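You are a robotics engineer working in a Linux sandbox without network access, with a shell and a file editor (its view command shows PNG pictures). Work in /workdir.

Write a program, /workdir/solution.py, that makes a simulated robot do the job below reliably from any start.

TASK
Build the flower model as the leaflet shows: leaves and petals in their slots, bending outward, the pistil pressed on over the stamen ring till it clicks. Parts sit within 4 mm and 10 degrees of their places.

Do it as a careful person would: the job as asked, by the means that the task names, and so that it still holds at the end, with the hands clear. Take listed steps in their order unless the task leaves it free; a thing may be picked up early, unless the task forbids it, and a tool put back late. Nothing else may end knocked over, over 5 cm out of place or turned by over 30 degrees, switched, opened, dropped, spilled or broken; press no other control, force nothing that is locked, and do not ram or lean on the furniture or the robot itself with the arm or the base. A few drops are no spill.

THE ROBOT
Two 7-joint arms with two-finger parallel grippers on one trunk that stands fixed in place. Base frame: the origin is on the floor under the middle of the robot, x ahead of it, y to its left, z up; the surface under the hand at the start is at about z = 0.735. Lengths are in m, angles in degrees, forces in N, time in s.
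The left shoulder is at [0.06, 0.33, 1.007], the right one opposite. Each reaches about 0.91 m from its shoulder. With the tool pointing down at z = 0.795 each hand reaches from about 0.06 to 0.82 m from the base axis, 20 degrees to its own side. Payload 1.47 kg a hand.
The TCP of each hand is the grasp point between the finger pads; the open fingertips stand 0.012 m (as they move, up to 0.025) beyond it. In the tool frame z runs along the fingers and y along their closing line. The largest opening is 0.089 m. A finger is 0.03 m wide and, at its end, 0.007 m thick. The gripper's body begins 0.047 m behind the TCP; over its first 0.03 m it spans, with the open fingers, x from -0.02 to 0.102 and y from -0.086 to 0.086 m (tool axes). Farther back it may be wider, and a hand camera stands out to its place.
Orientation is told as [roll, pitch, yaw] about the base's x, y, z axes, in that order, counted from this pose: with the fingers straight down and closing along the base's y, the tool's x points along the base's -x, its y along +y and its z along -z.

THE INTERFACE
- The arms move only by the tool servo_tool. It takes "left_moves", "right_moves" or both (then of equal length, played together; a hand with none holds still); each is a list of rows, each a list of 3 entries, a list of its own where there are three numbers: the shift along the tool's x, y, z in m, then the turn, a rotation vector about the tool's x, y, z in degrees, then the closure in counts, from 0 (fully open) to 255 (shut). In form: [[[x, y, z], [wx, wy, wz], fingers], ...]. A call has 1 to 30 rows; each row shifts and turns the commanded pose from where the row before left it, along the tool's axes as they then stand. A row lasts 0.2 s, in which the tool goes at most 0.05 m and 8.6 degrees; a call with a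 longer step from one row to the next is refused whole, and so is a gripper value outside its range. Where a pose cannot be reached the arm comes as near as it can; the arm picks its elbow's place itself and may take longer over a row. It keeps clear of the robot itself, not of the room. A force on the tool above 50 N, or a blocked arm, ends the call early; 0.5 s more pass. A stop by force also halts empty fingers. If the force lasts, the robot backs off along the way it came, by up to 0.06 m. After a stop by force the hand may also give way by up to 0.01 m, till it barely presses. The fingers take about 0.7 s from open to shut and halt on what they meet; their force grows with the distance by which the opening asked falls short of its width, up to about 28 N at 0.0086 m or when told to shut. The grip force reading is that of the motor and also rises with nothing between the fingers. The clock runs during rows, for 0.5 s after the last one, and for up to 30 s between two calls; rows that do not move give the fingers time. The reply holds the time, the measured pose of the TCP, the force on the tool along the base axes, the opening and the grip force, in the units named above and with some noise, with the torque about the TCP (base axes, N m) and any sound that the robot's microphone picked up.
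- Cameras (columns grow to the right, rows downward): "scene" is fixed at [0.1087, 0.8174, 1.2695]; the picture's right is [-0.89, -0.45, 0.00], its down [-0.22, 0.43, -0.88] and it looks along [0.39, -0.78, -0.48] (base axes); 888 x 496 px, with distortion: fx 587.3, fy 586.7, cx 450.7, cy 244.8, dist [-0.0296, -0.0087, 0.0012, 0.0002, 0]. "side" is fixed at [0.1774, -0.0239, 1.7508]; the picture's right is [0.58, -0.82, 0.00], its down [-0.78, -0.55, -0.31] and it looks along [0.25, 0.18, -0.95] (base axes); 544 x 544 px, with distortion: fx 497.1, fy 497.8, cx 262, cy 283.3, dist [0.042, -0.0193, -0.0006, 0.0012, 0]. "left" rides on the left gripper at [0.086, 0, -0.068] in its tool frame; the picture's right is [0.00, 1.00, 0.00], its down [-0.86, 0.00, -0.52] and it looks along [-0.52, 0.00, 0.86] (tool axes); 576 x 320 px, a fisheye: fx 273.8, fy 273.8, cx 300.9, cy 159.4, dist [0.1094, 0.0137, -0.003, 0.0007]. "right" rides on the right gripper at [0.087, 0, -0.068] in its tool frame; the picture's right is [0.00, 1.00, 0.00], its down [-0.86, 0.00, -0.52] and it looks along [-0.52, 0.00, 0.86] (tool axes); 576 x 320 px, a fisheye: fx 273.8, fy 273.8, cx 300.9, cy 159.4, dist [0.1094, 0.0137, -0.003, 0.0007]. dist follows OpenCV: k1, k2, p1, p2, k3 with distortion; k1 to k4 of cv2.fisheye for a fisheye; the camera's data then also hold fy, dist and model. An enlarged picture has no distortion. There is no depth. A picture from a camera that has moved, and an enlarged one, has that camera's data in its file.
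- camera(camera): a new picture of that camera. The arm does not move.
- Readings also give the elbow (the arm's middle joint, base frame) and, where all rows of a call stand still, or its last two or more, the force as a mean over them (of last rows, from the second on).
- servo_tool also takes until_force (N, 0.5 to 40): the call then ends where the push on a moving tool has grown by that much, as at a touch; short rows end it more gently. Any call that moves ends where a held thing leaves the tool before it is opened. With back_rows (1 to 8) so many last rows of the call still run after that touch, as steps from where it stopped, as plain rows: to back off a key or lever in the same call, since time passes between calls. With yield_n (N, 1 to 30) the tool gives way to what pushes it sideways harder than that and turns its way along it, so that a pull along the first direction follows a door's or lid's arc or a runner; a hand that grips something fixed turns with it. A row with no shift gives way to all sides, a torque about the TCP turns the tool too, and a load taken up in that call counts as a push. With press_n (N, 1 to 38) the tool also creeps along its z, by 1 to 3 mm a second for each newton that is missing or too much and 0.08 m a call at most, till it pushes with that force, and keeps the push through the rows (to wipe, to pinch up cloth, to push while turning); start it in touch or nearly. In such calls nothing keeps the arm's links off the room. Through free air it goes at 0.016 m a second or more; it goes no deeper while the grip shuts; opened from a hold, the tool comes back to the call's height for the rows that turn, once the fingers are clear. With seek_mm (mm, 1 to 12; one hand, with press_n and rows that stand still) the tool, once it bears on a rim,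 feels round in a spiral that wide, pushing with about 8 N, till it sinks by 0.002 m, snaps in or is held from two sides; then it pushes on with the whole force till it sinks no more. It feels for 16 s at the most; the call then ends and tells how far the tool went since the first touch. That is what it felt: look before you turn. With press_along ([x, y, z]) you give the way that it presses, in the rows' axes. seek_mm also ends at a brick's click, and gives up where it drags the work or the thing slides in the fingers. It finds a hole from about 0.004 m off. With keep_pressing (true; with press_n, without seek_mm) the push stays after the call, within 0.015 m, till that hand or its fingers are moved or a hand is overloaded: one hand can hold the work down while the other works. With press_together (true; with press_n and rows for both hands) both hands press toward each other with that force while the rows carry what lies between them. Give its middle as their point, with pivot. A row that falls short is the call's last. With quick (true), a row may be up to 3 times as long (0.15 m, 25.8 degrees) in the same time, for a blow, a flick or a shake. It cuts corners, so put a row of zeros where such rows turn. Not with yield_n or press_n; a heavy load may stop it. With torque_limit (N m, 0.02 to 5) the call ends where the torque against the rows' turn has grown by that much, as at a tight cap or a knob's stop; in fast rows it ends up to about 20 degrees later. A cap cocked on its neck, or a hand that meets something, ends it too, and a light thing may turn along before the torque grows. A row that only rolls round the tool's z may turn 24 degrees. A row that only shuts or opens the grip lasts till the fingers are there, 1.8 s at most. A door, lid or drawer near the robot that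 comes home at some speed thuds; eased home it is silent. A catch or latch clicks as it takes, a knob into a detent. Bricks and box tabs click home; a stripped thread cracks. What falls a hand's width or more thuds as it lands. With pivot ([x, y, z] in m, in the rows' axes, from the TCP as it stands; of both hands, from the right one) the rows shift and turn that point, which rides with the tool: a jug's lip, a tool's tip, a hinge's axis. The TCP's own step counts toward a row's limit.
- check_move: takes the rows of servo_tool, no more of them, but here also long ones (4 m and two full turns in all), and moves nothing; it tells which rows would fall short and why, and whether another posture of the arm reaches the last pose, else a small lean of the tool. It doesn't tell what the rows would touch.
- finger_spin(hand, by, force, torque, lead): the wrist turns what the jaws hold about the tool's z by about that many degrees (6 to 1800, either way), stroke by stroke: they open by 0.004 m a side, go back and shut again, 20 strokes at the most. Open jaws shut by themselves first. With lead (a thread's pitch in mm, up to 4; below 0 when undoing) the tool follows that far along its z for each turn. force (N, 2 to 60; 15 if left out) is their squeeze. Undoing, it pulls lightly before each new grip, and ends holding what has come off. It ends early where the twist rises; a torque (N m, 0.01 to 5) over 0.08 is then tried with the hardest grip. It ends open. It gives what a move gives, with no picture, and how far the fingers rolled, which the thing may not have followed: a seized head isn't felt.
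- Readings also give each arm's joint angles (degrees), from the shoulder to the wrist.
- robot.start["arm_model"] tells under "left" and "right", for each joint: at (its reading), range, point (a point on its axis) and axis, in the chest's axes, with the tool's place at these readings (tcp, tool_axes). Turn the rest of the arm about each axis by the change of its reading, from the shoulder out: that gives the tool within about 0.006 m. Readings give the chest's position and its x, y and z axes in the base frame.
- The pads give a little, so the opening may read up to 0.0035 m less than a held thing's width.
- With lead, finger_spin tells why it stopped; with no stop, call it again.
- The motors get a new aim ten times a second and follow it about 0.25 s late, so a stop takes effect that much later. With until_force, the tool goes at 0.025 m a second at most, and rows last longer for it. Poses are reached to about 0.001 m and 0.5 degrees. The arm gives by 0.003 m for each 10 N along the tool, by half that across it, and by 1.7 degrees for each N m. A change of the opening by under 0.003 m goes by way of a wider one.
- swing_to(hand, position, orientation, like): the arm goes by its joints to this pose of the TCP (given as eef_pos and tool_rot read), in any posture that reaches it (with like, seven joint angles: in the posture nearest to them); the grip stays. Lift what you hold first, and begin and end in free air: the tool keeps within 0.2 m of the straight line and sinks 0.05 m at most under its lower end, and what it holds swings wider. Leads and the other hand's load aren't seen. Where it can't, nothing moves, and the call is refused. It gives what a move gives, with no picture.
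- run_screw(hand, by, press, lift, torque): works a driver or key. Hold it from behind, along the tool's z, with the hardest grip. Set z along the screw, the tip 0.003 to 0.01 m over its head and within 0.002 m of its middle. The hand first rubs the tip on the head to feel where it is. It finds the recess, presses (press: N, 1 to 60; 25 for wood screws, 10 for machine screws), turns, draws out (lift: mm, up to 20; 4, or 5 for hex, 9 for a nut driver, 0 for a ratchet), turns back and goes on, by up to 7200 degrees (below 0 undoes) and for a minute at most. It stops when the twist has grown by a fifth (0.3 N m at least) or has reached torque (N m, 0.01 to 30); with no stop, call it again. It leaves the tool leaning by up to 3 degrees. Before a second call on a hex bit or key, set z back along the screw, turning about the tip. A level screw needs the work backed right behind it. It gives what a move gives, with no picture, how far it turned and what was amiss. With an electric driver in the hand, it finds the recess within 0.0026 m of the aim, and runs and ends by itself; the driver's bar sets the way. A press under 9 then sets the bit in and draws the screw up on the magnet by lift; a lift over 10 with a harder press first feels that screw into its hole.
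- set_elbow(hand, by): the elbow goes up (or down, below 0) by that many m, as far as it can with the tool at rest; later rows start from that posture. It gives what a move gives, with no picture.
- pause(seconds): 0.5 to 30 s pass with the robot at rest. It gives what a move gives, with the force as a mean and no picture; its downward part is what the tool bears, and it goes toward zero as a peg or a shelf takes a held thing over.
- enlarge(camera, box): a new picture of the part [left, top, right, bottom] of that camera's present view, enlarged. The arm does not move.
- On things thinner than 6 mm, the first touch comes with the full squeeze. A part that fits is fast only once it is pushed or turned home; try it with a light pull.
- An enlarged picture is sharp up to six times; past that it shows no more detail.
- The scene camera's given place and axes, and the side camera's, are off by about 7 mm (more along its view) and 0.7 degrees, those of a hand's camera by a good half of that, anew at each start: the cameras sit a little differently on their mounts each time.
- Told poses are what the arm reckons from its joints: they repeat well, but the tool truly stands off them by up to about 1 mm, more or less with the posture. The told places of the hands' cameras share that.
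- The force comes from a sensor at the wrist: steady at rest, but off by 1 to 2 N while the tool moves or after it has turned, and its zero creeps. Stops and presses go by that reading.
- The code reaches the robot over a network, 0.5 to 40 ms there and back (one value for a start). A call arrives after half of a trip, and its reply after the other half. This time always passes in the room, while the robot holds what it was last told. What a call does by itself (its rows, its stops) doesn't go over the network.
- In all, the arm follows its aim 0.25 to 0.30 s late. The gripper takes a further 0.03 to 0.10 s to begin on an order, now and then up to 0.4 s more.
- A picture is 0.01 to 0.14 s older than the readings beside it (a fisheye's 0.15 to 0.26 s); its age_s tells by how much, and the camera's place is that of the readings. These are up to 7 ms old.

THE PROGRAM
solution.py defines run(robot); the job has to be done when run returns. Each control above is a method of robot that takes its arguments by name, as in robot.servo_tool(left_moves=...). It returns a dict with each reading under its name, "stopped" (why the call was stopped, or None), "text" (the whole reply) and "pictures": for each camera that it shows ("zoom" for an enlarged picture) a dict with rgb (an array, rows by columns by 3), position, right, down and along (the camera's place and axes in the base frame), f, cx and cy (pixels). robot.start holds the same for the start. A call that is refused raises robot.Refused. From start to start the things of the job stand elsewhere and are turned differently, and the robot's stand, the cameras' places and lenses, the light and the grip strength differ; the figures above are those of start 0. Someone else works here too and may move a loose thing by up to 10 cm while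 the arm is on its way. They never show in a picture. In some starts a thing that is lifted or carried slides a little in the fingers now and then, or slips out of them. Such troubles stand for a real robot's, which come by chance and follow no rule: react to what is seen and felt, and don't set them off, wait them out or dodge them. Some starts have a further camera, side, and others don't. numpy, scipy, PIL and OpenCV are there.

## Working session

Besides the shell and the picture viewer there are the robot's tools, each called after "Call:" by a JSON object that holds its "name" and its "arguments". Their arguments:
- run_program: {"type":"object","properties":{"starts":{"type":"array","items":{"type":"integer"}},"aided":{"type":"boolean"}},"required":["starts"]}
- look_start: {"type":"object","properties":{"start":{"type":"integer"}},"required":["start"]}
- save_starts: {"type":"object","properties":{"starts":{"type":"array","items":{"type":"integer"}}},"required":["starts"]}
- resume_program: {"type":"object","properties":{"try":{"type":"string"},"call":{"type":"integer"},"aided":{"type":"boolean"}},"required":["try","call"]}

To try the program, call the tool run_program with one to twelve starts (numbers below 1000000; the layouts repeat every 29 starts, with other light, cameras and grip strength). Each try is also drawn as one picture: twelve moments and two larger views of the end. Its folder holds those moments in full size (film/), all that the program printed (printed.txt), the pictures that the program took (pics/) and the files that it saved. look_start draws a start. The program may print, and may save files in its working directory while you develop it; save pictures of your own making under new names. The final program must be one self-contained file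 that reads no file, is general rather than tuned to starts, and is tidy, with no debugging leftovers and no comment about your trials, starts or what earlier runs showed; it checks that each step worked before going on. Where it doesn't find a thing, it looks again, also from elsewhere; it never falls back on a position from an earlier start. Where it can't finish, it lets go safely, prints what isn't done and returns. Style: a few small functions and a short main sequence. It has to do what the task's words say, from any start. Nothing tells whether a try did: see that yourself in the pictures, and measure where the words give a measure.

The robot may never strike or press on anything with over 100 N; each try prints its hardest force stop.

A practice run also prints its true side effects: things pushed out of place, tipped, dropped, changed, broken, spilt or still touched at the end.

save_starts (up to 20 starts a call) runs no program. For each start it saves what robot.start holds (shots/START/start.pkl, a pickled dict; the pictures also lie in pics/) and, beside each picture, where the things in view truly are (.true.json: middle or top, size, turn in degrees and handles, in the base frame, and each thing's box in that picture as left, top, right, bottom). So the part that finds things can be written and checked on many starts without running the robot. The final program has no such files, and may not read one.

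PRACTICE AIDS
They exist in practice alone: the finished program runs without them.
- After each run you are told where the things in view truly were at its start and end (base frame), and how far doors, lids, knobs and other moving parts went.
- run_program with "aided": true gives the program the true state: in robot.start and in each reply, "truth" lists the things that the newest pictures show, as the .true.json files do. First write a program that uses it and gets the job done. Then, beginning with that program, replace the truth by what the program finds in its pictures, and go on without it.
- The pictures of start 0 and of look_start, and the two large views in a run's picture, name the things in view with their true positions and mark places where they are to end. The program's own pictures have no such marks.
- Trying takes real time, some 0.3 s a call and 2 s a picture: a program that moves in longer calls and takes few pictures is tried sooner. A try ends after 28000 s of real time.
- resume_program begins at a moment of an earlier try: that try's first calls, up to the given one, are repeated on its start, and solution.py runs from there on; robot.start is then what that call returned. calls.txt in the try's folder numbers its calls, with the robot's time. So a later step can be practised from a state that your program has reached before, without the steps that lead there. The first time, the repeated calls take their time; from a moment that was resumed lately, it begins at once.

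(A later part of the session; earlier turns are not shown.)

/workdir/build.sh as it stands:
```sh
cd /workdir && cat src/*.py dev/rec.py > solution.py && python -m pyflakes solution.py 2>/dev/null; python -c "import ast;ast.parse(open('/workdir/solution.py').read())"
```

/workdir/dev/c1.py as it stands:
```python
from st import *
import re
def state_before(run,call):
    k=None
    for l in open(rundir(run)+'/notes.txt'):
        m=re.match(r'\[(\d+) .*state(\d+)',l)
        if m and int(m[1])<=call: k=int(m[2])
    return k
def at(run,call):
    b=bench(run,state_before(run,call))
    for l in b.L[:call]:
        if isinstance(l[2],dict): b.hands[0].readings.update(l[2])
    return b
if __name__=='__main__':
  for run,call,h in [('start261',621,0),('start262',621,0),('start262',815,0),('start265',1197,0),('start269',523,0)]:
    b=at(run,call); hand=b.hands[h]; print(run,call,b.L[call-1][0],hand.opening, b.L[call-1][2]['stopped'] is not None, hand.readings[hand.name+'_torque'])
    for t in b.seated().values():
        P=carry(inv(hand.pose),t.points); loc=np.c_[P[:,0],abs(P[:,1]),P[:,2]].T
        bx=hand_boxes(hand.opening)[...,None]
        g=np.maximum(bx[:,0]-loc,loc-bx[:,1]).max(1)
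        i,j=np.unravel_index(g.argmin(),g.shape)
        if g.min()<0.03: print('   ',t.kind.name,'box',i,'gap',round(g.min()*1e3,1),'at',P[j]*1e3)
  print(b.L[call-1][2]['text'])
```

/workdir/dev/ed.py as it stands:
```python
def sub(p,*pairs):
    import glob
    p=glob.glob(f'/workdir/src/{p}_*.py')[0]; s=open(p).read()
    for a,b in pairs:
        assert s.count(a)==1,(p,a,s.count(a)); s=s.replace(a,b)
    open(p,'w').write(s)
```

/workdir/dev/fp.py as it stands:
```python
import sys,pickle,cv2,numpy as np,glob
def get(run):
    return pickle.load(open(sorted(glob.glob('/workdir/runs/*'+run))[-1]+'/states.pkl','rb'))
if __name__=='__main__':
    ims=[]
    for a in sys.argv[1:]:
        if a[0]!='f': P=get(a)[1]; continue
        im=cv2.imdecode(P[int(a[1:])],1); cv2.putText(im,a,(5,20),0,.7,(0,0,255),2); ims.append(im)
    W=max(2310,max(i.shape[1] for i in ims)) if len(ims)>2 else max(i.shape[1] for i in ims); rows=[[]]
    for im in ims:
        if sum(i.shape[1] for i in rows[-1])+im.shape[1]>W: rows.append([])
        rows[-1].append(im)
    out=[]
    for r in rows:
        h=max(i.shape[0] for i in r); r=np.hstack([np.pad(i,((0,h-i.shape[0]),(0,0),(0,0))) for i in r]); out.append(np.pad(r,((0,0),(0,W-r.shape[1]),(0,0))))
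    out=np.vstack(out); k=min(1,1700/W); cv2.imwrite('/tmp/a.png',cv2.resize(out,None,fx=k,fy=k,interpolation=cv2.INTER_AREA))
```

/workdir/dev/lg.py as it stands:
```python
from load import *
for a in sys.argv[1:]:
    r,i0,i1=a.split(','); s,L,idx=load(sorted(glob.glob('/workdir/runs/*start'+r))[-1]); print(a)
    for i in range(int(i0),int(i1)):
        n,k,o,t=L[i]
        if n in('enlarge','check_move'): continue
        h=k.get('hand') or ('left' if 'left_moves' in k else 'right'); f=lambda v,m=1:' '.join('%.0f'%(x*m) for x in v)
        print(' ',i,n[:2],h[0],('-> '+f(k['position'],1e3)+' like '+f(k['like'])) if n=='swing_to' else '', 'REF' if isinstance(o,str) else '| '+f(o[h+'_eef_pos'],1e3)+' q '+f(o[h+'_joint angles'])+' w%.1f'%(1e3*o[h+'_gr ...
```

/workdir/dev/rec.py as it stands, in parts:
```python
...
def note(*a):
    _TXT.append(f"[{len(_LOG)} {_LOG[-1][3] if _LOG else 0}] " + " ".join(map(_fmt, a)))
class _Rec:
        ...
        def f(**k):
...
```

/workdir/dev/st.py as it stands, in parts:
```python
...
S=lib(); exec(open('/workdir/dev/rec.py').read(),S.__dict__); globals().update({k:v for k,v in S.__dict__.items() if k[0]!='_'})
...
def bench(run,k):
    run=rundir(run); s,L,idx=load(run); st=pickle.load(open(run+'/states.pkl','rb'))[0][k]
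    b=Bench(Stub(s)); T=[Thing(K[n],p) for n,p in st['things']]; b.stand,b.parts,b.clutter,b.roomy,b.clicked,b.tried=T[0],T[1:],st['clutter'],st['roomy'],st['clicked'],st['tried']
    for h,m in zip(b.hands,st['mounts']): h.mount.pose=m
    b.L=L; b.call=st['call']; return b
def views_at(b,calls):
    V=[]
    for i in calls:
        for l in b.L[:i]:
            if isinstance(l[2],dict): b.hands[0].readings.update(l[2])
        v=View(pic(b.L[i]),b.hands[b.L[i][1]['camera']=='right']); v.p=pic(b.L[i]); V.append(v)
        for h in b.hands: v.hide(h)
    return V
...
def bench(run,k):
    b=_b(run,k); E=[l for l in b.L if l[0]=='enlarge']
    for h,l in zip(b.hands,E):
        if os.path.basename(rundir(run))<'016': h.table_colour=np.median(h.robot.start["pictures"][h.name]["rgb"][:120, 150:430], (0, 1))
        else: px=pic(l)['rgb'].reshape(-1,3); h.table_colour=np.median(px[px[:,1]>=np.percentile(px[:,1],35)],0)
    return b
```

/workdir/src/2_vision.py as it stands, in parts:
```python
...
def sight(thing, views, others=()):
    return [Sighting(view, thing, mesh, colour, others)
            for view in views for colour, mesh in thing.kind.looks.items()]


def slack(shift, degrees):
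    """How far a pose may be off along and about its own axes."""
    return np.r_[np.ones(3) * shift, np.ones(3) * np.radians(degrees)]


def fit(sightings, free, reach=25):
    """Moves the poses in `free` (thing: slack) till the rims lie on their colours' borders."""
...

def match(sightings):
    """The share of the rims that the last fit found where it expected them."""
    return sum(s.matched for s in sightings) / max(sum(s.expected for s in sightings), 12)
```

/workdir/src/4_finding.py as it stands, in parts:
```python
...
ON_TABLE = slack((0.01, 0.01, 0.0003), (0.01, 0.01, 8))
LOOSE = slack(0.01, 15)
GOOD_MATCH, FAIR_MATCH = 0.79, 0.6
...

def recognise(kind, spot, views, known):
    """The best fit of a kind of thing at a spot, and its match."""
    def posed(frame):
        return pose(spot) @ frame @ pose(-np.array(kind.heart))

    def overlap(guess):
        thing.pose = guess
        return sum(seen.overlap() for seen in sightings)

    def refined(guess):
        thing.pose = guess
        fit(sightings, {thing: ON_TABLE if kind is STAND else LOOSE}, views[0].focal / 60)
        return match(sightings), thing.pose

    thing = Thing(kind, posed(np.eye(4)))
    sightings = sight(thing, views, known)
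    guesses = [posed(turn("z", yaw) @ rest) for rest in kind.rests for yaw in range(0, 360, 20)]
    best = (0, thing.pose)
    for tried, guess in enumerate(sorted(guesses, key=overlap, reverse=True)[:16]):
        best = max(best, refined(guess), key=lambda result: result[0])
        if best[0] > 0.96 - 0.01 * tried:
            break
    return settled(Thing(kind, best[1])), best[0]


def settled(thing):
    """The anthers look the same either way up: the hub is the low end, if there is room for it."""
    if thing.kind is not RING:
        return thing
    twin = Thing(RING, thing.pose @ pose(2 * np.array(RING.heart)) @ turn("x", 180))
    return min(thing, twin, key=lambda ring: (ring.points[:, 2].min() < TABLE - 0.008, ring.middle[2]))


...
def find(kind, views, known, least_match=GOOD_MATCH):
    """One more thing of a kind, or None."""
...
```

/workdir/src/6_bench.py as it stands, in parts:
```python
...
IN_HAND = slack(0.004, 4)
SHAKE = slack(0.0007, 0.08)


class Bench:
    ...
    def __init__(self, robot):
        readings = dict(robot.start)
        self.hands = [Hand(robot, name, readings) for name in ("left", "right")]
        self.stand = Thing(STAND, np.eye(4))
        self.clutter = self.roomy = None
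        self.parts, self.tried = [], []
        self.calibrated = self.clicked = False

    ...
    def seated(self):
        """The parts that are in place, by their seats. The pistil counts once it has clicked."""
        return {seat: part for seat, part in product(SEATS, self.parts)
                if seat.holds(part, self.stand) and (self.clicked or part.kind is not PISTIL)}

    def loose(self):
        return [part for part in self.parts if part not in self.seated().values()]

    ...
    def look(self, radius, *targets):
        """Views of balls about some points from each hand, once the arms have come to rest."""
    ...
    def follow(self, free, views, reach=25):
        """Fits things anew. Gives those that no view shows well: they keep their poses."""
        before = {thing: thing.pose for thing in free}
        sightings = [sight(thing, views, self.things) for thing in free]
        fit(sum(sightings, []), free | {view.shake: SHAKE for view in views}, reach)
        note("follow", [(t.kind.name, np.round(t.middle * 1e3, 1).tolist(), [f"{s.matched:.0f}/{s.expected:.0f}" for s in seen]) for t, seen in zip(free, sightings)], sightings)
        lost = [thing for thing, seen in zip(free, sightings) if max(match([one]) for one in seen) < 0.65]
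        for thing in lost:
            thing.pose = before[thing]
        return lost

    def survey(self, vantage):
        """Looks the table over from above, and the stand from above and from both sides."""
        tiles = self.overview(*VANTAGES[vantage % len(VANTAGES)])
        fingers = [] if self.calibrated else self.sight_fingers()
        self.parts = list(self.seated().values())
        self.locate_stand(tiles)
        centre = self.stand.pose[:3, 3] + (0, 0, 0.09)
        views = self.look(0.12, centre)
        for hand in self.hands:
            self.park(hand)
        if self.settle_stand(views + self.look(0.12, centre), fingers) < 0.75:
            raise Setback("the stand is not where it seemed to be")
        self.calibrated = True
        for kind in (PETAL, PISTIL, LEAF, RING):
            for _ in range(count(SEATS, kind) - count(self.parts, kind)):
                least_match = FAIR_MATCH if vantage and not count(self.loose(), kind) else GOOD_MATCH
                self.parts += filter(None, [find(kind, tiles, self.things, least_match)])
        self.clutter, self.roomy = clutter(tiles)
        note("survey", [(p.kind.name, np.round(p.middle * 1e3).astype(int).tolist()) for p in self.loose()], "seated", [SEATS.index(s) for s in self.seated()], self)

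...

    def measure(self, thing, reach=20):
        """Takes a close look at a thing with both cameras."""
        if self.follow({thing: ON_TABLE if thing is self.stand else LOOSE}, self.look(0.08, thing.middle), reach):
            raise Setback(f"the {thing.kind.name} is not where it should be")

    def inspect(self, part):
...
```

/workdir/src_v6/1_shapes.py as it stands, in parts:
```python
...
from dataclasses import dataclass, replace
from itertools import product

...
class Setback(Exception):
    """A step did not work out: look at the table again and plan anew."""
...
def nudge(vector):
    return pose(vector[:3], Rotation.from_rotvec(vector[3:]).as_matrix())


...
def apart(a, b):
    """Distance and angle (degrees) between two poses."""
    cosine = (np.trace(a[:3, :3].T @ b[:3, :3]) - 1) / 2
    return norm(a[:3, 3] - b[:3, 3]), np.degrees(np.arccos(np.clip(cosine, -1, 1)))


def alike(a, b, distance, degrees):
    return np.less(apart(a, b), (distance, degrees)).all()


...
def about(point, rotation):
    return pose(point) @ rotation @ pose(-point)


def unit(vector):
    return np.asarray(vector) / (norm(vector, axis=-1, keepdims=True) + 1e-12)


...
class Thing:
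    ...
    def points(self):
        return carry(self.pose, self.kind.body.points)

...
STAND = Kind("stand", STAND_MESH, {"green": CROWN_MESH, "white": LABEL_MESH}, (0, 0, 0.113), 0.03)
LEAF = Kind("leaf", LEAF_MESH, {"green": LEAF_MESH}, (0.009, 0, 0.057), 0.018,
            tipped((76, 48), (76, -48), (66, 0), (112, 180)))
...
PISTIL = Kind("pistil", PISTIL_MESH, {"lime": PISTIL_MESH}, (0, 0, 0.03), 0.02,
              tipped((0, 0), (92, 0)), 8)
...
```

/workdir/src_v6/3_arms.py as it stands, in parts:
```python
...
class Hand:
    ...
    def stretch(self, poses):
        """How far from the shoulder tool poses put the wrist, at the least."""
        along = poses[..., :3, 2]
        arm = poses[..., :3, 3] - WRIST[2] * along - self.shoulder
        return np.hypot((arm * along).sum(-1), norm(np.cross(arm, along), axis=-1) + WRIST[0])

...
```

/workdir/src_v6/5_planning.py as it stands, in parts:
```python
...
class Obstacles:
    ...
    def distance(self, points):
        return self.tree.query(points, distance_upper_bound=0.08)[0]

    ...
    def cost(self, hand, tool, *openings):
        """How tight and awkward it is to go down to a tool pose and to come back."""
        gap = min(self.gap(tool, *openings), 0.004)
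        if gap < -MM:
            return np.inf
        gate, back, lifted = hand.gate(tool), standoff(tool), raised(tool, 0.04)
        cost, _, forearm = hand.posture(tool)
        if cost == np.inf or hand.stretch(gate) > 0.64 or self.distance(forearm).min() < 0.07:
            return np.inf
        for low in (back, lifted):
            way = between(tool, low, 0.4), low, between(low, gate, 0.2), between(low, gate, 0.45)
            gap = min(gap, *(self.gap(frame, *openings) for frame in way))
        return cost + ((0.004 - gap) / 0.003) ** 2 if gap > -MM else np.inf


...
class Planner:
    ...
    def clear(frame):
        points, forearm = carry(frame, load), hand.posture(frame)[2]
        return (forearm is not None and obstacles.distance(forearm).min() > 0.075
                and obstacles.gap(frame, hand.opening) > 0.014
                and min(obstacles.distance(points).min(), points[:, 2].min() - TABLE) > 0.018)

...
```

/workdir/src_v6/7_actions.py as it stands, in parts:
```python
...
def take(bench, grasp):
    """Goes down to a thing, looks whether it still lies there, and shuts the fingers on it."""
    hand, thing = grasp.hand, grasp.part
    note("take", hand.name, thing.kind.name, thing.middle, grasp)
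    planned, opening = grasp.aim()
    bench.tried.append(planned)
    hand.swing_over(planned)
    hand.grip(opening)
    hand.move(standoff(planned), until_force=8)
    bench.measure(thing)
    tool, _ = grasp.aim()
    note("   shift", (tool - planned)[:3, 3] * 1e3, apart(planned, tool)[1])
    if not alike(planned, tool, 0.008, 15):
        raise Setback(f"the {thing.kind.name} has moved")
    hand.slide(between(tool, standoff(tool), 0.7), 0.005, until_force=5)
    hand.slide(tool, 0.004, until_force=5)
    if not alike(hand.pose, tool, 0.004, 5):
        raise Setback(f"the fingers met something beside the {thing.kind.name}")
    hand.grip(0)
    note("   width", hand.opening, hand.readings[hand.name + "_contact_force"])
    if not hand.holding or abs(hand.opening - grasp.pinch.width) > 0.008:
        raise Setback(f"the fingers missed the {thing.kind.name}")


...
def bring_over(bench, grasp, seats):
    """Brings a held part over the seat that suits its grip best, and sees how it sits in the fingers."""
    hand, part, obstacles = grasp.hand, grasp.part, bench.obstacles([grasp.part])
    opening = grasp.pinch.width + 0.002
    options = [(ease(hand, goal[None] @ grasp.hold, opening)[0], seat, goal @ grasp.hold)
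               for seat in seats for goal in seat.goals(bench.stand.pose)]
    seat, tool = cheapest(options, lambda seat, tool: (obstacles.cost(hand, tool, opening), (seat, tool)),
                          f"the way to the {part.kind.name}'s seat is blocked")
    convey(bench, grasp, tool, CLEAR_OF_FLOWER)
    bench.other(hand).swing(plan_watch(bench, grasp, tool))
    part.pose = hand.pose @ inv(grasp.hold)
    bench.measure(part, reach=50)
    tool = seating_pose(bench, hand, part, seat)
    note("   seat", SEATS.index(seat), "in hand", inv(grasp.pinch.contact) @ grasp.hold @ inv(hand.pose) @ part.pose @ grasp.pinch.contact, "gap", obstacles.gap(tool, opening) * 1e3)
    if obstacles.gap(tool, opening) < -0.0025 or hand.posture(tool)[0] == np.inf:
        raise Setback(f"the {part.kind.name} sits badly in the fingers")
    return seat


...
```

```bash
cd /workdir/dev; cat > e1.py <<'E'
from ed import sub
sub(1,('from itertools import product','from itertools import cycle, product'))
sub(5,('''        if cost == np.inf or hand.stretch(gate) > 0.64 or self.distance(forearm).min() < 0.07:
''','''        stretch = hand.stretch(np.array([gate, back, lifted])).max()
        if cost == np.inf or stretch > 0.64 or self.distance(forearm).min() < 0.07:
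'''))
sub(6,('''        before = {thing: thing.pose for thing in free}
        sightings = [sight(thing, views, self.things) for thing in free]
        fit(sum(sightings, []), free | {view.shake: SHAKE for view in views}, reach)
''','''        shakes = {view.shake: SHAKE for view in views}
        before = {thing: thing.pose for thing in free | shakes}
        sightings = [sight(thing, views, self.things) for thing in free]
        fit(sum(sightings, []), free | shakes, reach)
'''),('''        for thing in lost:
''','''        for thing in (*lost, *shakes):
'''),('''        views = self.look(0.12, centre)
''','''        views = self.look(0.12, centre)
        for tile, view in zip(tiles, cycle(views)):
            tile.shake = view.shake
'''),('''SHAKE = slack(0.0007, 0.08)
''','''# How far a camera may stand off its told pose in one posture of its arm.
SHAKE = slack(0.0007, 0.08)
'''))
sub(7,('alike(planned, tool, 0.008, 15)','alike(planned, tool, 0.012, 20)'))
E
python e1.py; cd ..; sh build.sh; f(){ awk -F'[[ ]' -v a=$2 -v b=$3 '$2>=a && $2<=b' runs/018_start$1/notes.txt | grep -v "   cost\|] stand\|every row" | cut -c1-210; }; f 347 401 408 | grep -v "follow.*leaf\|follow.*stamen\|follow.*pistil\|survey\|riders"| tail -4; f 347 474 480;  f 347 498 503;  f 347 522 527; echo; f 349 97 260
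```

```text
[401 736.5] follow [('petal', [465.0, 8.0, 881.6], ['31/35', '33/35', '44/44', '39/41'])] f54
[401 736.5] take right petal [0.307, 0.115, 0.767] w=0.007 way=(-65, 180, -7, 5) tilt=23 open=0.049 skew=None direct=True
[407 757.8] follow [('petal', [304.5, 115.6, 763.0], ['25/51', '12/58'])] f55
[407 757.8] SETBACK the petal is not where it should be
[478 887.9] follow [('petal', [305.2, 114.8, 761.2], ['25/51', '9/58'])] f73
[478 887.9] SETBACK the petal is not where it should be
[502 930.0] follow [('petal', [304.4, 113.0, 760.5], ['23/60', '11/58'])] f81
[502 930.0] SETBACK the petal is not where it should be
[526 975.5] follow [('petal', [421.3, -157.9, 769.4], ['12/49', '38/55'])] f89
[526 975.5]    shift [10.5, 8.5, 20.2] 48.0
[526 975.5] SETBACK the petal has moved

[97 160.1] follow [('leaf', [565.8, -48.4, 794.8], ['31/31', '29/29', '44/44', '42/42'])] f5
[97 160.1] riders [-0.0003]
[97 160.1] survey [('petal', [655, 20, 739]), ('petal', [468, -331, 743]), ('petal', [608, -243, 743]), ('petal', [678, -162, 739]), ('petal', [816, -313, 739]), ('pistil', [591, -164, 769]), ('leaf', [696, 156
[97 160.1] take right leaf [0.696, 0.156, 0.748] w=0.007 way=(-35, 180, 0, 5) tilt=57 open=0.043 skew=None direct=True
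[103 182.3] follow [('leaf', [698.2, 155.9, 745.0], ['44/64', '37/55'])] f6
[103 182.3]    shift [2.4, 0.3, -1.4] 2.2
[105 187.2]    >> stopped in row 10 (right hand): the force on the tool changed by as much as was asked; the commanded pose now lies on the row's line, as far along as 
[105 187.2] SETBACK the fingers met something beside the leaf
[123 208.8] follow [('leaf', [565.7, -48.1, 794.9], ['31/31', '28/29', '44/44', '43/43'])] f7
[123 208.8] riders [-0.0002]
[123 208.8] survey [('petal', [655, 20, 739]), ('petal', [468, -331, 743]), ('petal', [608, -242, 743]), ('petal', [678, -162, 739]), ('petal', [817, -313, 739]), ('pistil', [591, -164, 769]), ('leaf', [699, 16
[123 208.8] take left leaf [0.699, 0.16, 0.746] w=0.007 way=(-65, 180, 0, 5) tilt=31 open=0.045 skew=None direct=True
[129 228.8] follow [('leaf', [700.8, 161.3, 747.5], ['42/61', '21/37'])] f8
[129 228.8]    shift [3.4, 2.6, 0.3] 4.8
[132 236.3]    width 0.009 [-0.1, 0.0, 0.1]
[134 239.3]    convey [0.25, 0.25, 0.25]
[141 253.1] follow [('leaf', [420.5, -46.1, 965.5], ['22/33', '20/30'])] f9
[141 253.1]    seat 0 in hand [-1.6, -0.1, 0.3][1.3, -17.3, -4.1] gap 3.4
[146 261.6] follow [('leaf', [421.2, -46.5, 820.0], ['32/35', '18/26']), ('stand', [493.5, -48.1, 802.9], ['60/69', '31/31', '77/77', '0/0'])] f10
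[146 261.6]    hover [0.1, -4.0, 24.7][-3.0, -0.8, 2.0]
[148 269.7]    left to go [0.5, 1.8, 0.5] [0.2, -3.7, 2.5]
[151 271.4] follow [('leaf', [421.1, -49.2, 795.2], ['28/32', '16/19']), ('stand', [493.7, -48.1, 803.0], ['53/64', '40/41', '80/80', '0/0'])] f11
[151 271.4]    sits [0.7, -0.4, 0.0][-2.1, -0.2, 1.0]
[170 294.0] follow [('leaf', [421.7, -48.4, 791.4], ['26/34', '22/31', '36/43', '35/41'])] f12
[170 294.0] follow [('leaf', [566.4, -48.2, 794.5], ['32/32', '29/29', '44/44', '42/43'])] f13
[170 294.0] riders [-0.0006]
[170 294.0] survey [('leaf', [422, -48, 791]), ('petal', [655, 20, 739]), ('petal', [468, -331, 743]), ('petal', [608, -243, 743]), ('petal', [678, -162, 739]), ('petal', [816, -313, 739]), ('pistil', [591, -16
[170 294.0] take right leaf [0.422, -0.048, 0.791] w=0.037 way=(5, 0, 0, 10) tilt=6 open=0.051 skew=None direct=True
[176 313.7] follow [('leaf', [421.2, -48.1, 793.5], ['41/52', '25/30'])] f14
[176 313.7]    shift [-0.7, 0.7, 2.2] 2.1
[179 320.8]    width 0.037 [-0.2, 0.0, -0.1]
[181 323.8]    convey [0.25, 0.25]
[187 331.1] follow [('leaf', [420.1, -45.7, 962.8], ['13/27', '15/15'])] f15
[187 331.1]    seat 0 in hand [2.1, -2.2, 1.9][5.3, 2.6, 1.9] gap 2.9
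[192 339.5] follow [('leaf', [424.0, -46.3, 814.3], ['16/24', '16/25']), ('stand', [493.9, -47.3, 803.1], ['77/77', '40/40', '4/4', '7/7'])] f16
[192 339.5]    hover [-0.1, -3.8, 18.0][-4.7, -3.2, -1.3]
[194 345.3]    >> stopped in row 17 (right hand): the force on the tool changed by as much as was asked; the commanded pose now lies on the row's line, as far along as 
[195 347.4]    >> stopped in row 8 (right hand): the force on the tool changed by as much as was asked; the commanded pose now lies on the row's line, as far along as t
[195 347.4]    left to go [0.1, -0.1, 5.7] [-0.3, 0.0, 0.8]
[198 349.1] follow [('leaf', [422.0, -46.3, 801.2], ['15/18', '15/19']), ('stand', [494.0, -47.4, 803.2], ['74/76', '42/42', '3/7', '5/5'])] f17
[198 349.1]    sits [-0.5, -0.3, 6.1][0.1, 0.4, -0.1]
[203 354.6] follow [('leaf', [421.7, -47.1, 819.1], ['13/22', '16/23']), ('stand', [494.0, -47.4, 803.2], ['76/76', '38/38', '9/9', '9/9'])] f18
[203 354.6]    hover [-0.5, -0.2, 23.8][-0.6, -0.0, 0.3]
[205 360.2]    >> stopped in row 15 (right hand): the force on the tool changed by as much as was asked; the commanded pose now lies on the row's line, as far along as 
[206 362.5]    >> stopped in row 9 (right hand): the force on the tool changed by as much as was asked; the commanded pose now lies on the row's line, as far along as t
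[206 362.5]    left to go [-0.5, -0.6, 5.9] [0.1, -0.3, 0.8]
[209 364.2] follow [('leaf', [422.4, -45.6, 801.5], ['15/18', '16/20']), ('stand', [494.1, -47.5, 803.2], ['76/76', '42/42', '6/10', '5/5'])] f19
[209 364.2]    sits [-0.5, -0.2, 6.0][1.0, -0.1, -0.8]
[214 369.8] follow [('leaf', [422.2, -46.8, 819.1], ['13/23', '15/24']), ('stand', [494.0, -47.4, 803.3], ['75/76', '38/38', '15/15', '9/9'])] f20
[214 369.8]    hover [-0.5, 0.4, 24.2][0.4, -0.0, -0.1]
[216 376.0]    >> stopped in row 17 (right hand): the force on the tool changed by as much as was asked; the commanded pose now lies on the row's line, as far along as 
[217 378.7]    left to go [0.166, -0.219, -0.294] [-0.1, 0.3, 0.0]
[220 380.4] follow [('leaf', [420.7, -46.4, 795.1], ['14/15', '16/19']), ('stand', [494.2, -47.6, 803.3], ['74/74', '43/43', '6/12', '4/4'])] f21
[220 380.4]    sits [1.7, -0.8, -0.3][-0.4, -0.2, -0.3]
[239 403.9] follow [('leaf', [421.7, -47.0, 791.6], ['25/33', '19/30', '38/44', '36/42'])] f22
[239 403.9] follow [('leaf', [566.4, -48.3, 794.5], ['32/32', '28/28', '44/44', '42/42'])] f23
[239 403.9] riders [-0.0008]
[239 403.9] survey [('leaf', [422, -47, 792]), ('petal', [656, 20, 739]), ('petal', [468, -331, 743]), ('petal', [609, -243, 743]), ('petal', [678, -163, 739]), ('petal', [817, -314, 739]), ('pistil', [592, -16
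[239 403.9] take right leaf [0.422, -0.047, 0.792] w=0.037 way=(5, 180, 0, 10) tilt=5 open=0.051 skew=None direct=True
[245 421.2] follow [('leaf', [423.1, -47.2, 793.3], ['44/51', '9/20'])] f24
[245 421.2]    shift [-0.2, -1.1, 2.3] 4.1
[248 428.3]    width 0.037 [0.1, -0.5, 0.5]
[250 431.3]    convey [0.25, 0.25]
[256 438.9] follow [('leaf', [421.2, -47.8, 959.8], ['12/25', '20/35'])] f25
[258 442.2] lay down [0.433, -0.048, 0.82]
[260 444.1]    convey [0.31, 0.25]
```

```bash
cd /workdir/dev; python fp.py 018_start349 f6 f12 018_start347 f55 f89; grep "lay down" ../runs/018_start347/notes.txt; python lg.py 347,377,386
```

```text
[107 194.5] lay down [0.379, 0.212, 0.767]
[378 699.8] lay down [0.38, 0.125, 0.764]
347,377,386
  377 se r  | 532 -140 815 q 22 19 -0 119 0 41 78 w51.3 F -0 0 -0
  379 se r  | 531 -140 988 q 22 6 0 106 0 68 78 w50.9 F -0 0 -0
  380 se r  | 380 126 987 q 36 16 22 94 -6 69 -1 w50.9 F 0 -0 -0
  381 se r  | 381 125 880 q 37 22 20 105 -9 54 1 w0.0 F 0 0 -0 STOP
  382 se r  | 381 125 881 q 37 22 20 105 -9 54 1 w65.4 F -0 0 0
  383 se r  | 381 125 936 q 36 18 21 100 -7 62 -0 w65.4 F 0 0 -0
  384 se r  | 380 126 1045 q 36 16 22 86 -6 79 -1 w65.4 F -0 0 0
  385 sw r -> 413 -212 1247 like 21 -38 2 116 -7 71 24 | 414 -211 1247 q 19 -38 2 116 -6 71 23 w65.4 F 0 0 -1
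```

View /tmp/a.png

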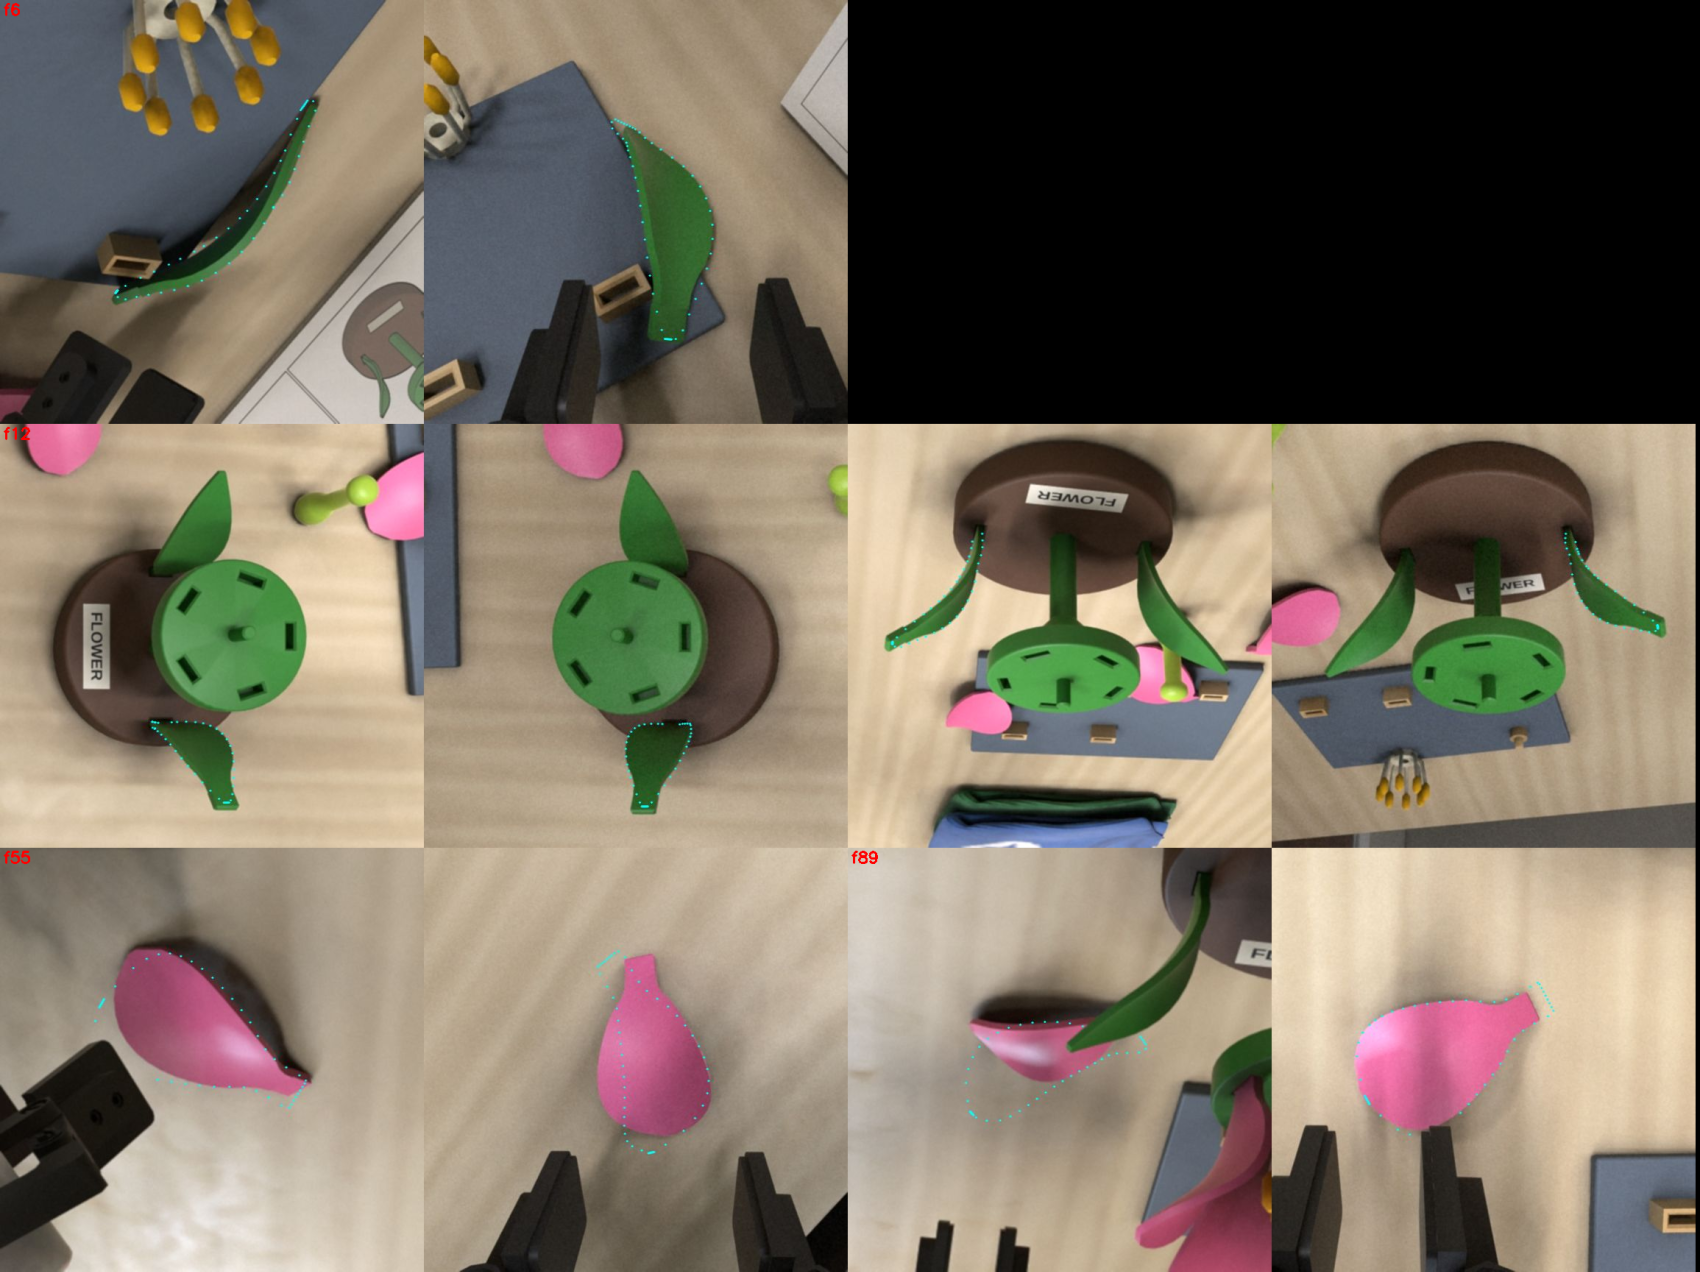

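```bash
cd /workdir/dev; export OMP_NUM_THREADS=1; cat > e1.py <<'E'
from ed import sub
sub(2,('''def match(sightings):
''','''# How far a camera may stand off its told pose in one posture of its arm.
SHAKE = slack(0.0007, 0.08)


def fit_things(sightings, free, reach):
    """Fits things, allowing for the cameras' shake without keeping it."""
    shakes = {seen.view.shake: seen.view.shake.pose for seen in sightings}
    fit(sightings, free | dict.fromkeys(shakes, SHAKE), reach)
    for shake, before in shakes.items():
        shake.pose = before


def match(sightings):
'''))
sub(4,('''def recognise(kind, spot, views, known):
''','''def end_for_end(kind):
    """The half turn that swaps a part's foot and tip."""
    tip = kind.body.points[-1]
    return about(tip / 2, nudge(np.r_[0, 0, 0, np.pi * unit(np.cross(tip, (0, 1, 0)))]))


def fit_best(thing, guesses, sightings, reach):
    """Gives a thing the pose that fits best from some guesses, either way round, and tells its match."""
    def refined(guess):
        thing.pose = guess
        fit_things(sightings, {thing: ON_TABLE if thing.kind is STAND else LOOSE}, reach)
        return sum(2 * seen.matched - seen.expected for seen in sightings), match(sightings), thing.pose

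    fits = []
    for guess in guesses:
        fits.append(refined(guess))
        _, quality, best = max(fits, key=itemgetter(0))
        if quality > 0.97 - 0.01 * len(fits):
            break
    if thing.kind in (LEAF, PISTIL):
        fits.append(refined(best @ end_for_end(thing.kind)))
    _, quality, thing.pose = max(fits, key=itemgetter(0))
    note("fits", [(round(f[0]), round(f[1] * 100)) for f in fits]) if reach == 20 else 0
    return quality


def recognise(kind, spot, views, known):
'''),('''    def refined(guess):
        thing.pose = guess
        fit(sightings, {thing: ON_TABLE if kind is STAND else LOOSE}, views[0].focal / 60)
        return match(sightings), thing.pose

''',''),('''    best = (0, thing.pose)
    for tried, guess in enumerate(sorted(guesses, key=overlap, reverse=True)[:16]):
        best = max(best, refined(guess), key=lambda result: result[0])
        if best[0] > 0.96 - 0.01 * tried:
            break
    return settled(Thing(kind, best[1])), best[0]
''','''    quality = fit_best(thing, sorted(guesses, key=overlap, reverse=True)[:16], sightings, views[0].focal / 60)
    return settled(thing), quality
'''))
sub(1,('''from itertools import cycle, product
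''','''from itertools import cycle, product
from operator import itemgetter
'''))
sub(6,('''# How far a camera may stand off its told pose in one posture of its arm.
SHAKE = slack(0.0007, 0.08)
''',''),('''        shakes = {view.shake: SHAKE for view in views}
        before = {thing: thing.pose for thing in free | shakes}
''','''        before = {thing: thing.pose for thing in free}
'''),('fit(sum(sightings, []), free | shakes, reach)','fit_things(sum(sightings, []), free, reach)'),
('for thing in (*lost, *shakes):','for thing in lost:'),
('self.clutter = self.roomy = None','self.clutter = self.roomy = self.misjudged = None'),
('''        self.parts = list(self.seated().values())
''','''        well_known = [part for part in self.loose() if part is self.misjudged]
        self.parts, self.misjudged = list(self.seated().values()), None
'''),('''        self.calibrated = True
''','''        self.calibrated = True
        self.parts += well_known
'''),('''    def measure(self, thing, reach=20):
        """Takes a close look at a thing with both cameras."""
        if self.follow({thing: ON_TABLE if thing is self.stand else LOOSE}, self.look(0.08, thing.middle), reach):
            raise Setback(f"the {thing.kind.name} is not where it should be")
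''','''    def study(self, thing):
        """Takes a close look at a thing on the table; a part that fits poorly is sought anew."""
        views = self.look(0.08, thing.middle)
        others = [other for other in self.things if other is not thing]
        seen = sight(thing, views, others)
        quality = fit_best(thing, [thing.pose], seen, 20)
        found = quality < GOOD_MATCH and thing is not self.stand and find(thing.kind, views, others)
        if found:
            quality = fit_best(thing, [found.pose], seen, 20)
        note("study", thing.kind.name, thing.middle * 1e3, quality, [seen])
        if quality < FAIR_MATCH:
            raise Setback(f"the {thing.kind.name} is not where it was")

    def measure(self, part):
        """Takes a close look at a part in the fingers."""
        if self.follow({part: LOOSE}, self.look(0.08, part.middle), 50):
            raise Setback(f"the {part.kind.name} is not in the fingers as it should be")
'''))
sub(7,('''    bench.measure(thing)
''','''    bench.study(thing)
'''),('''alike(planned, tool, 0.012, 20):
        raise Setback(f"the {thing.kind.name} has moved")''','''alike(planned, tool, 0.008, 15):
        bench.misjudged = thing
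        raise Setback(f"the {thing.kind.name} does not lie as it seemed to")'''),('bench.measure(part, reach=50)','bench.measure(part)'))
E
python e1.py; cd ..; sh build.sh; cd dev
cat > stu.py <<'E'
from c1 import *
import time
N=[]; S.note=lambda *a:N.append(a)
for d in sorted(sum([glob.glob('/workdir/runs/'+a) for a in sys.argv[1:]],[])):
    run=os.path.basename(d); T=open(d+'/notes.txt').read(); out=[]
    for m in re.finditer(r"\[(\d+) [\d.]+\] take \w+ ([a-z ]+) (\[.*?\]).*\n(?:.*(?:>>|REFUSED).*\n)*\[(\d+) [\d.]+\] (?:follow|fits).*?(f\d+)?\n",T):
        c=int(m[4]); b=at(run,c); V=views_at(b,[c-2,c-1]); b.look=lambda *a:V
        t=min(b.things,key=lambda t:norm(t.middle-eval(m[3]))+(t.kind.name!=m[2])); P=t.pose; N.clear(); t0=time.time()
        try: b.study(t); ok=''
        except Setback: ok='LOST'
        q=N[-1][3]; f=[n[1] for n in N if n[0]=='fits']; dd,da=apart(P,t.pose)
        if q<0.8 or len(f)>1 or da>15 or (len(f[0])>1 and f[0][0][0]-f[0][1][0]<25): print(run,c,m[2],m[5],ok,f,'moved %.0f %.0f'%(dd*1e3,da),'%.0fs'%(time.time()-t0),flush=True)
        out.append(q)
    print(run,len(out),flush=True)
E
(timeout 570 python stu.py '018_*[13579]' > /tmp/o1 2>&1 & timeout 570 python stu.py '018_*[02468]' > /tmp/o2 2>&1; wait); cat /tmp/o1 /tmp/o2
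```

```text
018_start339 15
018_start345 16
018_start347 407 petal f55  [[(-35, 34)], [(117, 100)]] moved 36 142 0s
018_start347 478 petal f73  [[(-42, 31)], [(110, 99)]] moved 38 142 0s
018_start347 502 petal f81  [[(-50, 29)], [(117, 100)]] moved 19 147 0s
018_start347 526 petal f89  [[(-4, 48)], [(89, 98)]] moved 6 162 0s
018_start347 16
018_start349 103 leaf f6  [[(43, 68), (86, 86)]] moved 102 179 0s
018_start349 129 leaf f8  [[(27, 64), (88, 93)]] moved 102 176 0s
018_start349 176 leaf f14  [[(51, 81), (83, 97)]] moved 104 179 0s
018_start349 245 leaf f24  [[(35, 75), (78, 100)]] moved 105 180 0s
018_start349 19
018_start351 12
018_start353 2
018_start355 236 leaf f12  [[(106, 99), (35, 66)]] moved 9 16 0s
018_start355 27
018_start346 18
018_start348 14
018_start350 214 leaf f13  [[(116, 95), (33, 63)]] moved 23 16 0s
018_start350 9
018_start352 126 leaf f3  [[(31, 64), (107, 98)]] moved 101 177 0s
018_start352 174 leaf f8  [[(35, 77), (68, 100)]] moved 105 180 0s
018_start352 19
018_start354 14
```

```bash
cd /workdir/dev; export OMP_NUM_THREADS=1; cat > rs.py <<'E'
# replay whole surveys: NNN,state
from c1 import *
import time
S.note=lambda *a:None
Q=[]; f0=S.find; r0=S.recognise; R=[]
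def r2(*a): o=r0(*a); R.append(o[1]); return o
def f2(*a): R.clear(); o=f0(*a); Q.append(('' if o else '!')+a[0].name[:2]+'%.0f'%(100*max(R,default=0))); return o
S.find=f2; S.recognise=r2
def replay(run,k):
    b=bench(run,k); old=list(b.parts); P=[i for i in range(b.call) if b.L[i][0]=='pause'][-3:]
    def V(p):
        c=[]; i=p+1
        while i<len(b.L) and b.L[i][0]=='enlarge' and b.L[i][1]['box']!=[160,170,440,320]: c.append(i); i+=1
        return views_at(b,c)
    it=iter(P); b.overview=b.look=lambda *a:V(next(it)); b.park=lambda h:None; b.calibrated=True; Q.clear(); b.survey(0); return b,old
if __name__=='__main__':
  for a in sys.argv[1:]:
    run,k=a.split(','); t0=time.time(); b,old=replay('start'+run,int(k)); ch=[]
    for p in b.loose():
        o=[q for q in old if q.kind is p.kind and norm(q.middle-p.middle)<.04]
        if not o or (p.kind.symmetry==1 and apart(o[0].pose,p.pose)[1]>12): ch.append((p.kind.name,np.int32(p.middle*1e3).tolist(),o and round(apart(o[0].pose,p.pose)[1])))
    print(a,*Q,ch,'%.0fs'%(time.time()-t0),flush=True)
E
(timeout 570 python rs.py 349,0 349,2 349,3 352,3 353,0 353,2 353,4 353,5 350,3 350,5 350,6 > /tmp/o1 2>&1 & timeout 570 python rs.py 347,9 347,11 347,12 347,13 355,6 355,7 348,0 334,8 334,9 > /tmp/o2 2>&1; wait); cat /tmp/o1 /tmp/o2; cd ..;  f(){ awk -F'[[ ]' -v a=$2 -v b=$3 '$2>=a && $2<=b' runs/018_start$1/notes.txt | grep -v "   cost\|] stand\|every row" | cut -c1-210; }; f 355 230 335 | grep -v "survey\|riders"; f 355 755 960 | grep "take\|width\|SETB\|lay\|shift\|convey"
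```

```text
349,0 pe100 pe100 pe97 pe100 pe100 pi100 le96 le96 st99 [('leaf', [696, 156, 745], 179)] 4s
349,2 pe100 pe100 pe97 pe100 pe100 pi100 le96 st100 [] 4s
349,3 pe100 pe100 pe97 pe100 pe100 pi100 le98 st100 [('leaf', [700, 160, 745], 176)] 4s
352,3 pe100 pe99 pe98 pe98 pe100 pi99 le97 le97 st100 [('leaf', [741, -210, 742], 175)] 5s
353,0 st99 pe100 pe100 pe100 pe100 pe99 pi98 le100 le99 st99 [('petal', [519, 138, 739], []), ('petal', [521, -273, 738], []), ('petal', [672, -299, 742], []), ('pistil', [648, 369, 769], []), ('stamen ring', [796, 187, 757], [])] 4s
353,2 pe100 pe100 pe100 pe99 pe100 pi98 le100 le100 st100 [('petal', [521, -273, 738], []), ('petal', [672, -299, 742], []), ('pistil', [648, 368, 769], []), ('leaf', [432, 286, 739], []), ('stamen ring', [796, 187, 757], [])] 3s
353,4 pe100 pe100 pe100 pe100 pe100 pi97 le97 le100 st100 [('petal', [521, -273, 738], []), ('petal', [672, -299, 742], []), ('leaf', [433, 286, 739], [])] 3s
353,5 st100 pe100 pe98 pe100 pe100 pe99 pi94 le90 le99 st99 [('petal', [542, -153, 743], []), ('petal', [519, 138, 738], []), ('petal', [521, -275, 738], []), ('petal', [673, -300, 742], []), ('leaf', [432, 287, 738], [])] 6s
350,3 pe100 pe100 pe100 pe99 pe97 pi100 le97 st100 [('petal', [789, -112, 738], 15)] 5s
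350,5 pe100 pe100 pe99 pe99 pe100 pi99 le98 st100 [] 4s
350,6 pe100 pe98 pe97 pe97 pe97 pi100 le97 st100 [('petal', [575, -314, 747], []), ('petal', [790, -112, 738], []), ('leaf', [754, -19, 741], 15)] 6s
347,9 pe100 pe100 pe100 [] 4s
347,11 pe100 pe100 [] 4s
347,12 pe100 pe100 [] 4s
347,13 pe100 !pe65 [] 7s
355,6 pe99 pe100 pe100 pe100 pe100 pi98 le95 st99 [] 3s
355,7 pe100 pe100 pe100 pe99 pe100 pi100 !le60 st99 [] 7s
348,0 pe100 pe100 pe99 pe100 pe100 pi100 le100 le99 st100 [] 4s
334,8 pe100 pe99 pe100 pe99 pe95 pi85 [('pistil', [479, 95, 747], [])] 9s
334,9 pe100 pe99 pe100 pe100 pe94 pi80 [('pistil', [480, 95, 747], [])] 9s
[230 455.1] follow [('leaf', [521.3, 57.3, 795.8], ['28/28', '34/34', '42/42', '43/43'])] f11
[230 455.1] take left leaf [0.293, 0.151, 0.761] w=0.037 way=(-65, 0, 0, 10) tilt=15 open=0.051 skew=None direct=False
[236 474.3] follow [('leaf', [288.6, 146.6, 739.7], ['58/58', '49/50'])] f12
[236 474.3]    shift [-12.5, -1.5, -21.2] 15.7
[236 474.3] SETBACK the leaf has moved
[254 496.3] follow [('leaf', [521.4, 57.3, 795.9], ['32/32', '33/33', '41/42', '43/43'])] f13
[254 496.3] SETBACK no leaf is in sight
[271 518.0] follow [('leaf', [521.4, 57.2, 795.1], ['32/32', '41/41', '42/42', '43/43'])] f14
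[271 518.0] take left leaf [0.287, 0.15, 0.739] w=0.037 way=(-85, 180, 0, 10) tilt=20 open=0.051 skew=None direct=False
[277 539.8] follow [('leaf', [288.8, 146.5, 740.2], ['53/54', '50/50'])] f15
[277 539.8]    shift [2.3, -2.0, 1.2] 2.8
[280 547.4]    width 0.037 [0.2, 0.1, 0.0]
[281 550.3] lay down [0.368, 0.225, 0.768]
[282 550.3]    convey [0.14, 0.14]
[305 587.2] follow [('leaf', [521.5, 57.4, 795.9], ['28/28', '34/34', '41/42', '43/44'])] f16
[305 587.2] take left leaf [0.369, 0.225, 0.741] w=0.037 way=(-5, 180, 0, 10) tilt=60 open=0.051 skew=None direct=True
[311 608.8] follow [('leaf', [368.2, 222.3, 739.2], ['55/55', '16/19'])] f17
[311 608.8]    shift [-0.3, -3.5, -1.7] 1.2
[314 616.1]    width 0.037 [0.0, 0.0, -0.1]
[316 619.1]    convey [0.19, 0.2, 0.21]
[323 634.4] follow [('leaf', [376.5, 56.5, 924.6], ['37/37', '8/8'])] f18
[323 634.4]    seat 0 in hand [0.6, 0.5, 3.6][0.4, -2.2, 2.2] gap 2.4
[328 642.5] follow [('leaf', [377.2, 59.0, 818.9], ['16/16', '15/19']), ('stand', [449.5, 56.6, 803.5], ['44/44', '0/0', '0/0', '8/8'])] f19
[328 642.5]    hover [-1.5, -2.4, 23.7][-0.2, 1.2, -0.7]
[330 650.4]    left to go [0.215, 0.432, 0.747] [2.7, -0.2, 1.5]
[333 652.1] follow [('leaf', [374.9, 60.0, 796.9], ['0/0', '13/21']), ('stand', [449.7, 56.2, 803.6], ['7/8', '0/0', '0/0', '0/0'])] f20
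[335 657.6] lay down [0.398, 0.303, 0.761]
[755 1436.7] take right petal [0.692, -0.082, 0.741] w=0.051 way=(-65, 0, 7, 5) tilt=1 open=0.065 skew=0 direct=False
[761 1456.0]    shift [1.0, -1.3, -0.3] 1.2
[764 1464.2]    width 0.008 [1.2, 0.3, 6.3]
[764 1464.2] SETBACK the fingers missed the petal
[784 1488.2] take right petal [0.691, -0.084, 0.741] w=0.051 way=(-85, 180, -7, 5) tilt=20 open=0.065 skew=None direct=False
[790 1508.8]    shift [0.7, -0.6, -1.8] 1.9
[793 1516.6]    width 0.051 [-0.4, 0.2, -0.1]
[794 1519.6] lay down [0.641, 0.034, 0.771]
[795 1519.6]    convey [0.09, 0.09, 0.09]
[797 1523.8] SETBACK stopped in row 12 (right hand): the held thing left the tool
[815 1545.2] take right petal [0.686, -0.057, 0.741] w=0.051 way=(-85, 0, 0, 5) tilt=20 open=0.065 skew=None direct=False
[821 1563.8]    shift [-0.2, -0.8, -1.8] 1.5
[824 1571.9]    width 0.051 [-0.4, 0.1, -0.1]
[825 1574.9] lay down [0.641, 0.027, 0.768]
[826 1574.9]    convey [0.08, 0.08, 0.08]
[828 1578.5] SETBACK stopped in row 10 (right hand): the held thing left the tool
[848 1602.8] take right petal [0.676, -0.052, 0.74] w=0.051 way=(-75, 0, 7, 5) tilt=9 open=0.065 skew=None direct=False
[854 1621.0]    shift [0.4, -1.3, 0.4] 1.9
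[857 1628.6]    width 0.051 [0.0, -0.4, -0.3]
[858 1631.5] SETBACK stopped in row 12 (right hand): the held thing left the tool
[876 1652.8] take right petal [0.672, -0.054, 0.741] w=0.051 way=(-75, 180, 0, 5) tilt=9 open=0.065 skew=None direct=False
[882 1674.4]    shift [0.7, -0.4, -1.2] 1.022
[885 1682.5]    width 0.051 [-0.1, -0.3, 0.2]
[886 1685.4] lay down [0.649, 0.028, 0.769]
[887 1685.4]    convey [0.09, 0.09, 0.08, 0.08]
[891 1699.1] SETBACK stopped in row 12 (right hand): the held thing left the tool
[909 1720.6] take left petal [0.672, 0.014, 0.742] w=0.051 way=(-55, 180, 0, 10) tilt=10 open=0.065 skew=0 direct=False
[915 1741.0]    shift [0.4, -1.4, 0.2] 1.2
[918 1748.6]    width 0.049 [-1.2, 0.7, 2.9]
[919 1751.5] lay down [0.406, 0.256, 0.764]
[920 1751.5]    convey [0.25, 0.25, 0.25]
[944 1800.0] take left petal [0.385, 0.251, 0.743] w=0.051 way=(-55, 0, 0, 10) tilt=13 open=0.065 skew=0 direct=False
[950 1818.4]    shift [-0.091, -0.56, -0.277] 1.6
[953 1826.5]    width 0.048 [-0.2, -0.3, 3.2]
[954 1829.4] lay down [0.388, 0.225, 0.764]
[955 1829.4]    convey [0.08, 0.08]
[957 1833.5] SETBACK stopped in row 8 (left hand): the held thing left the tool
```

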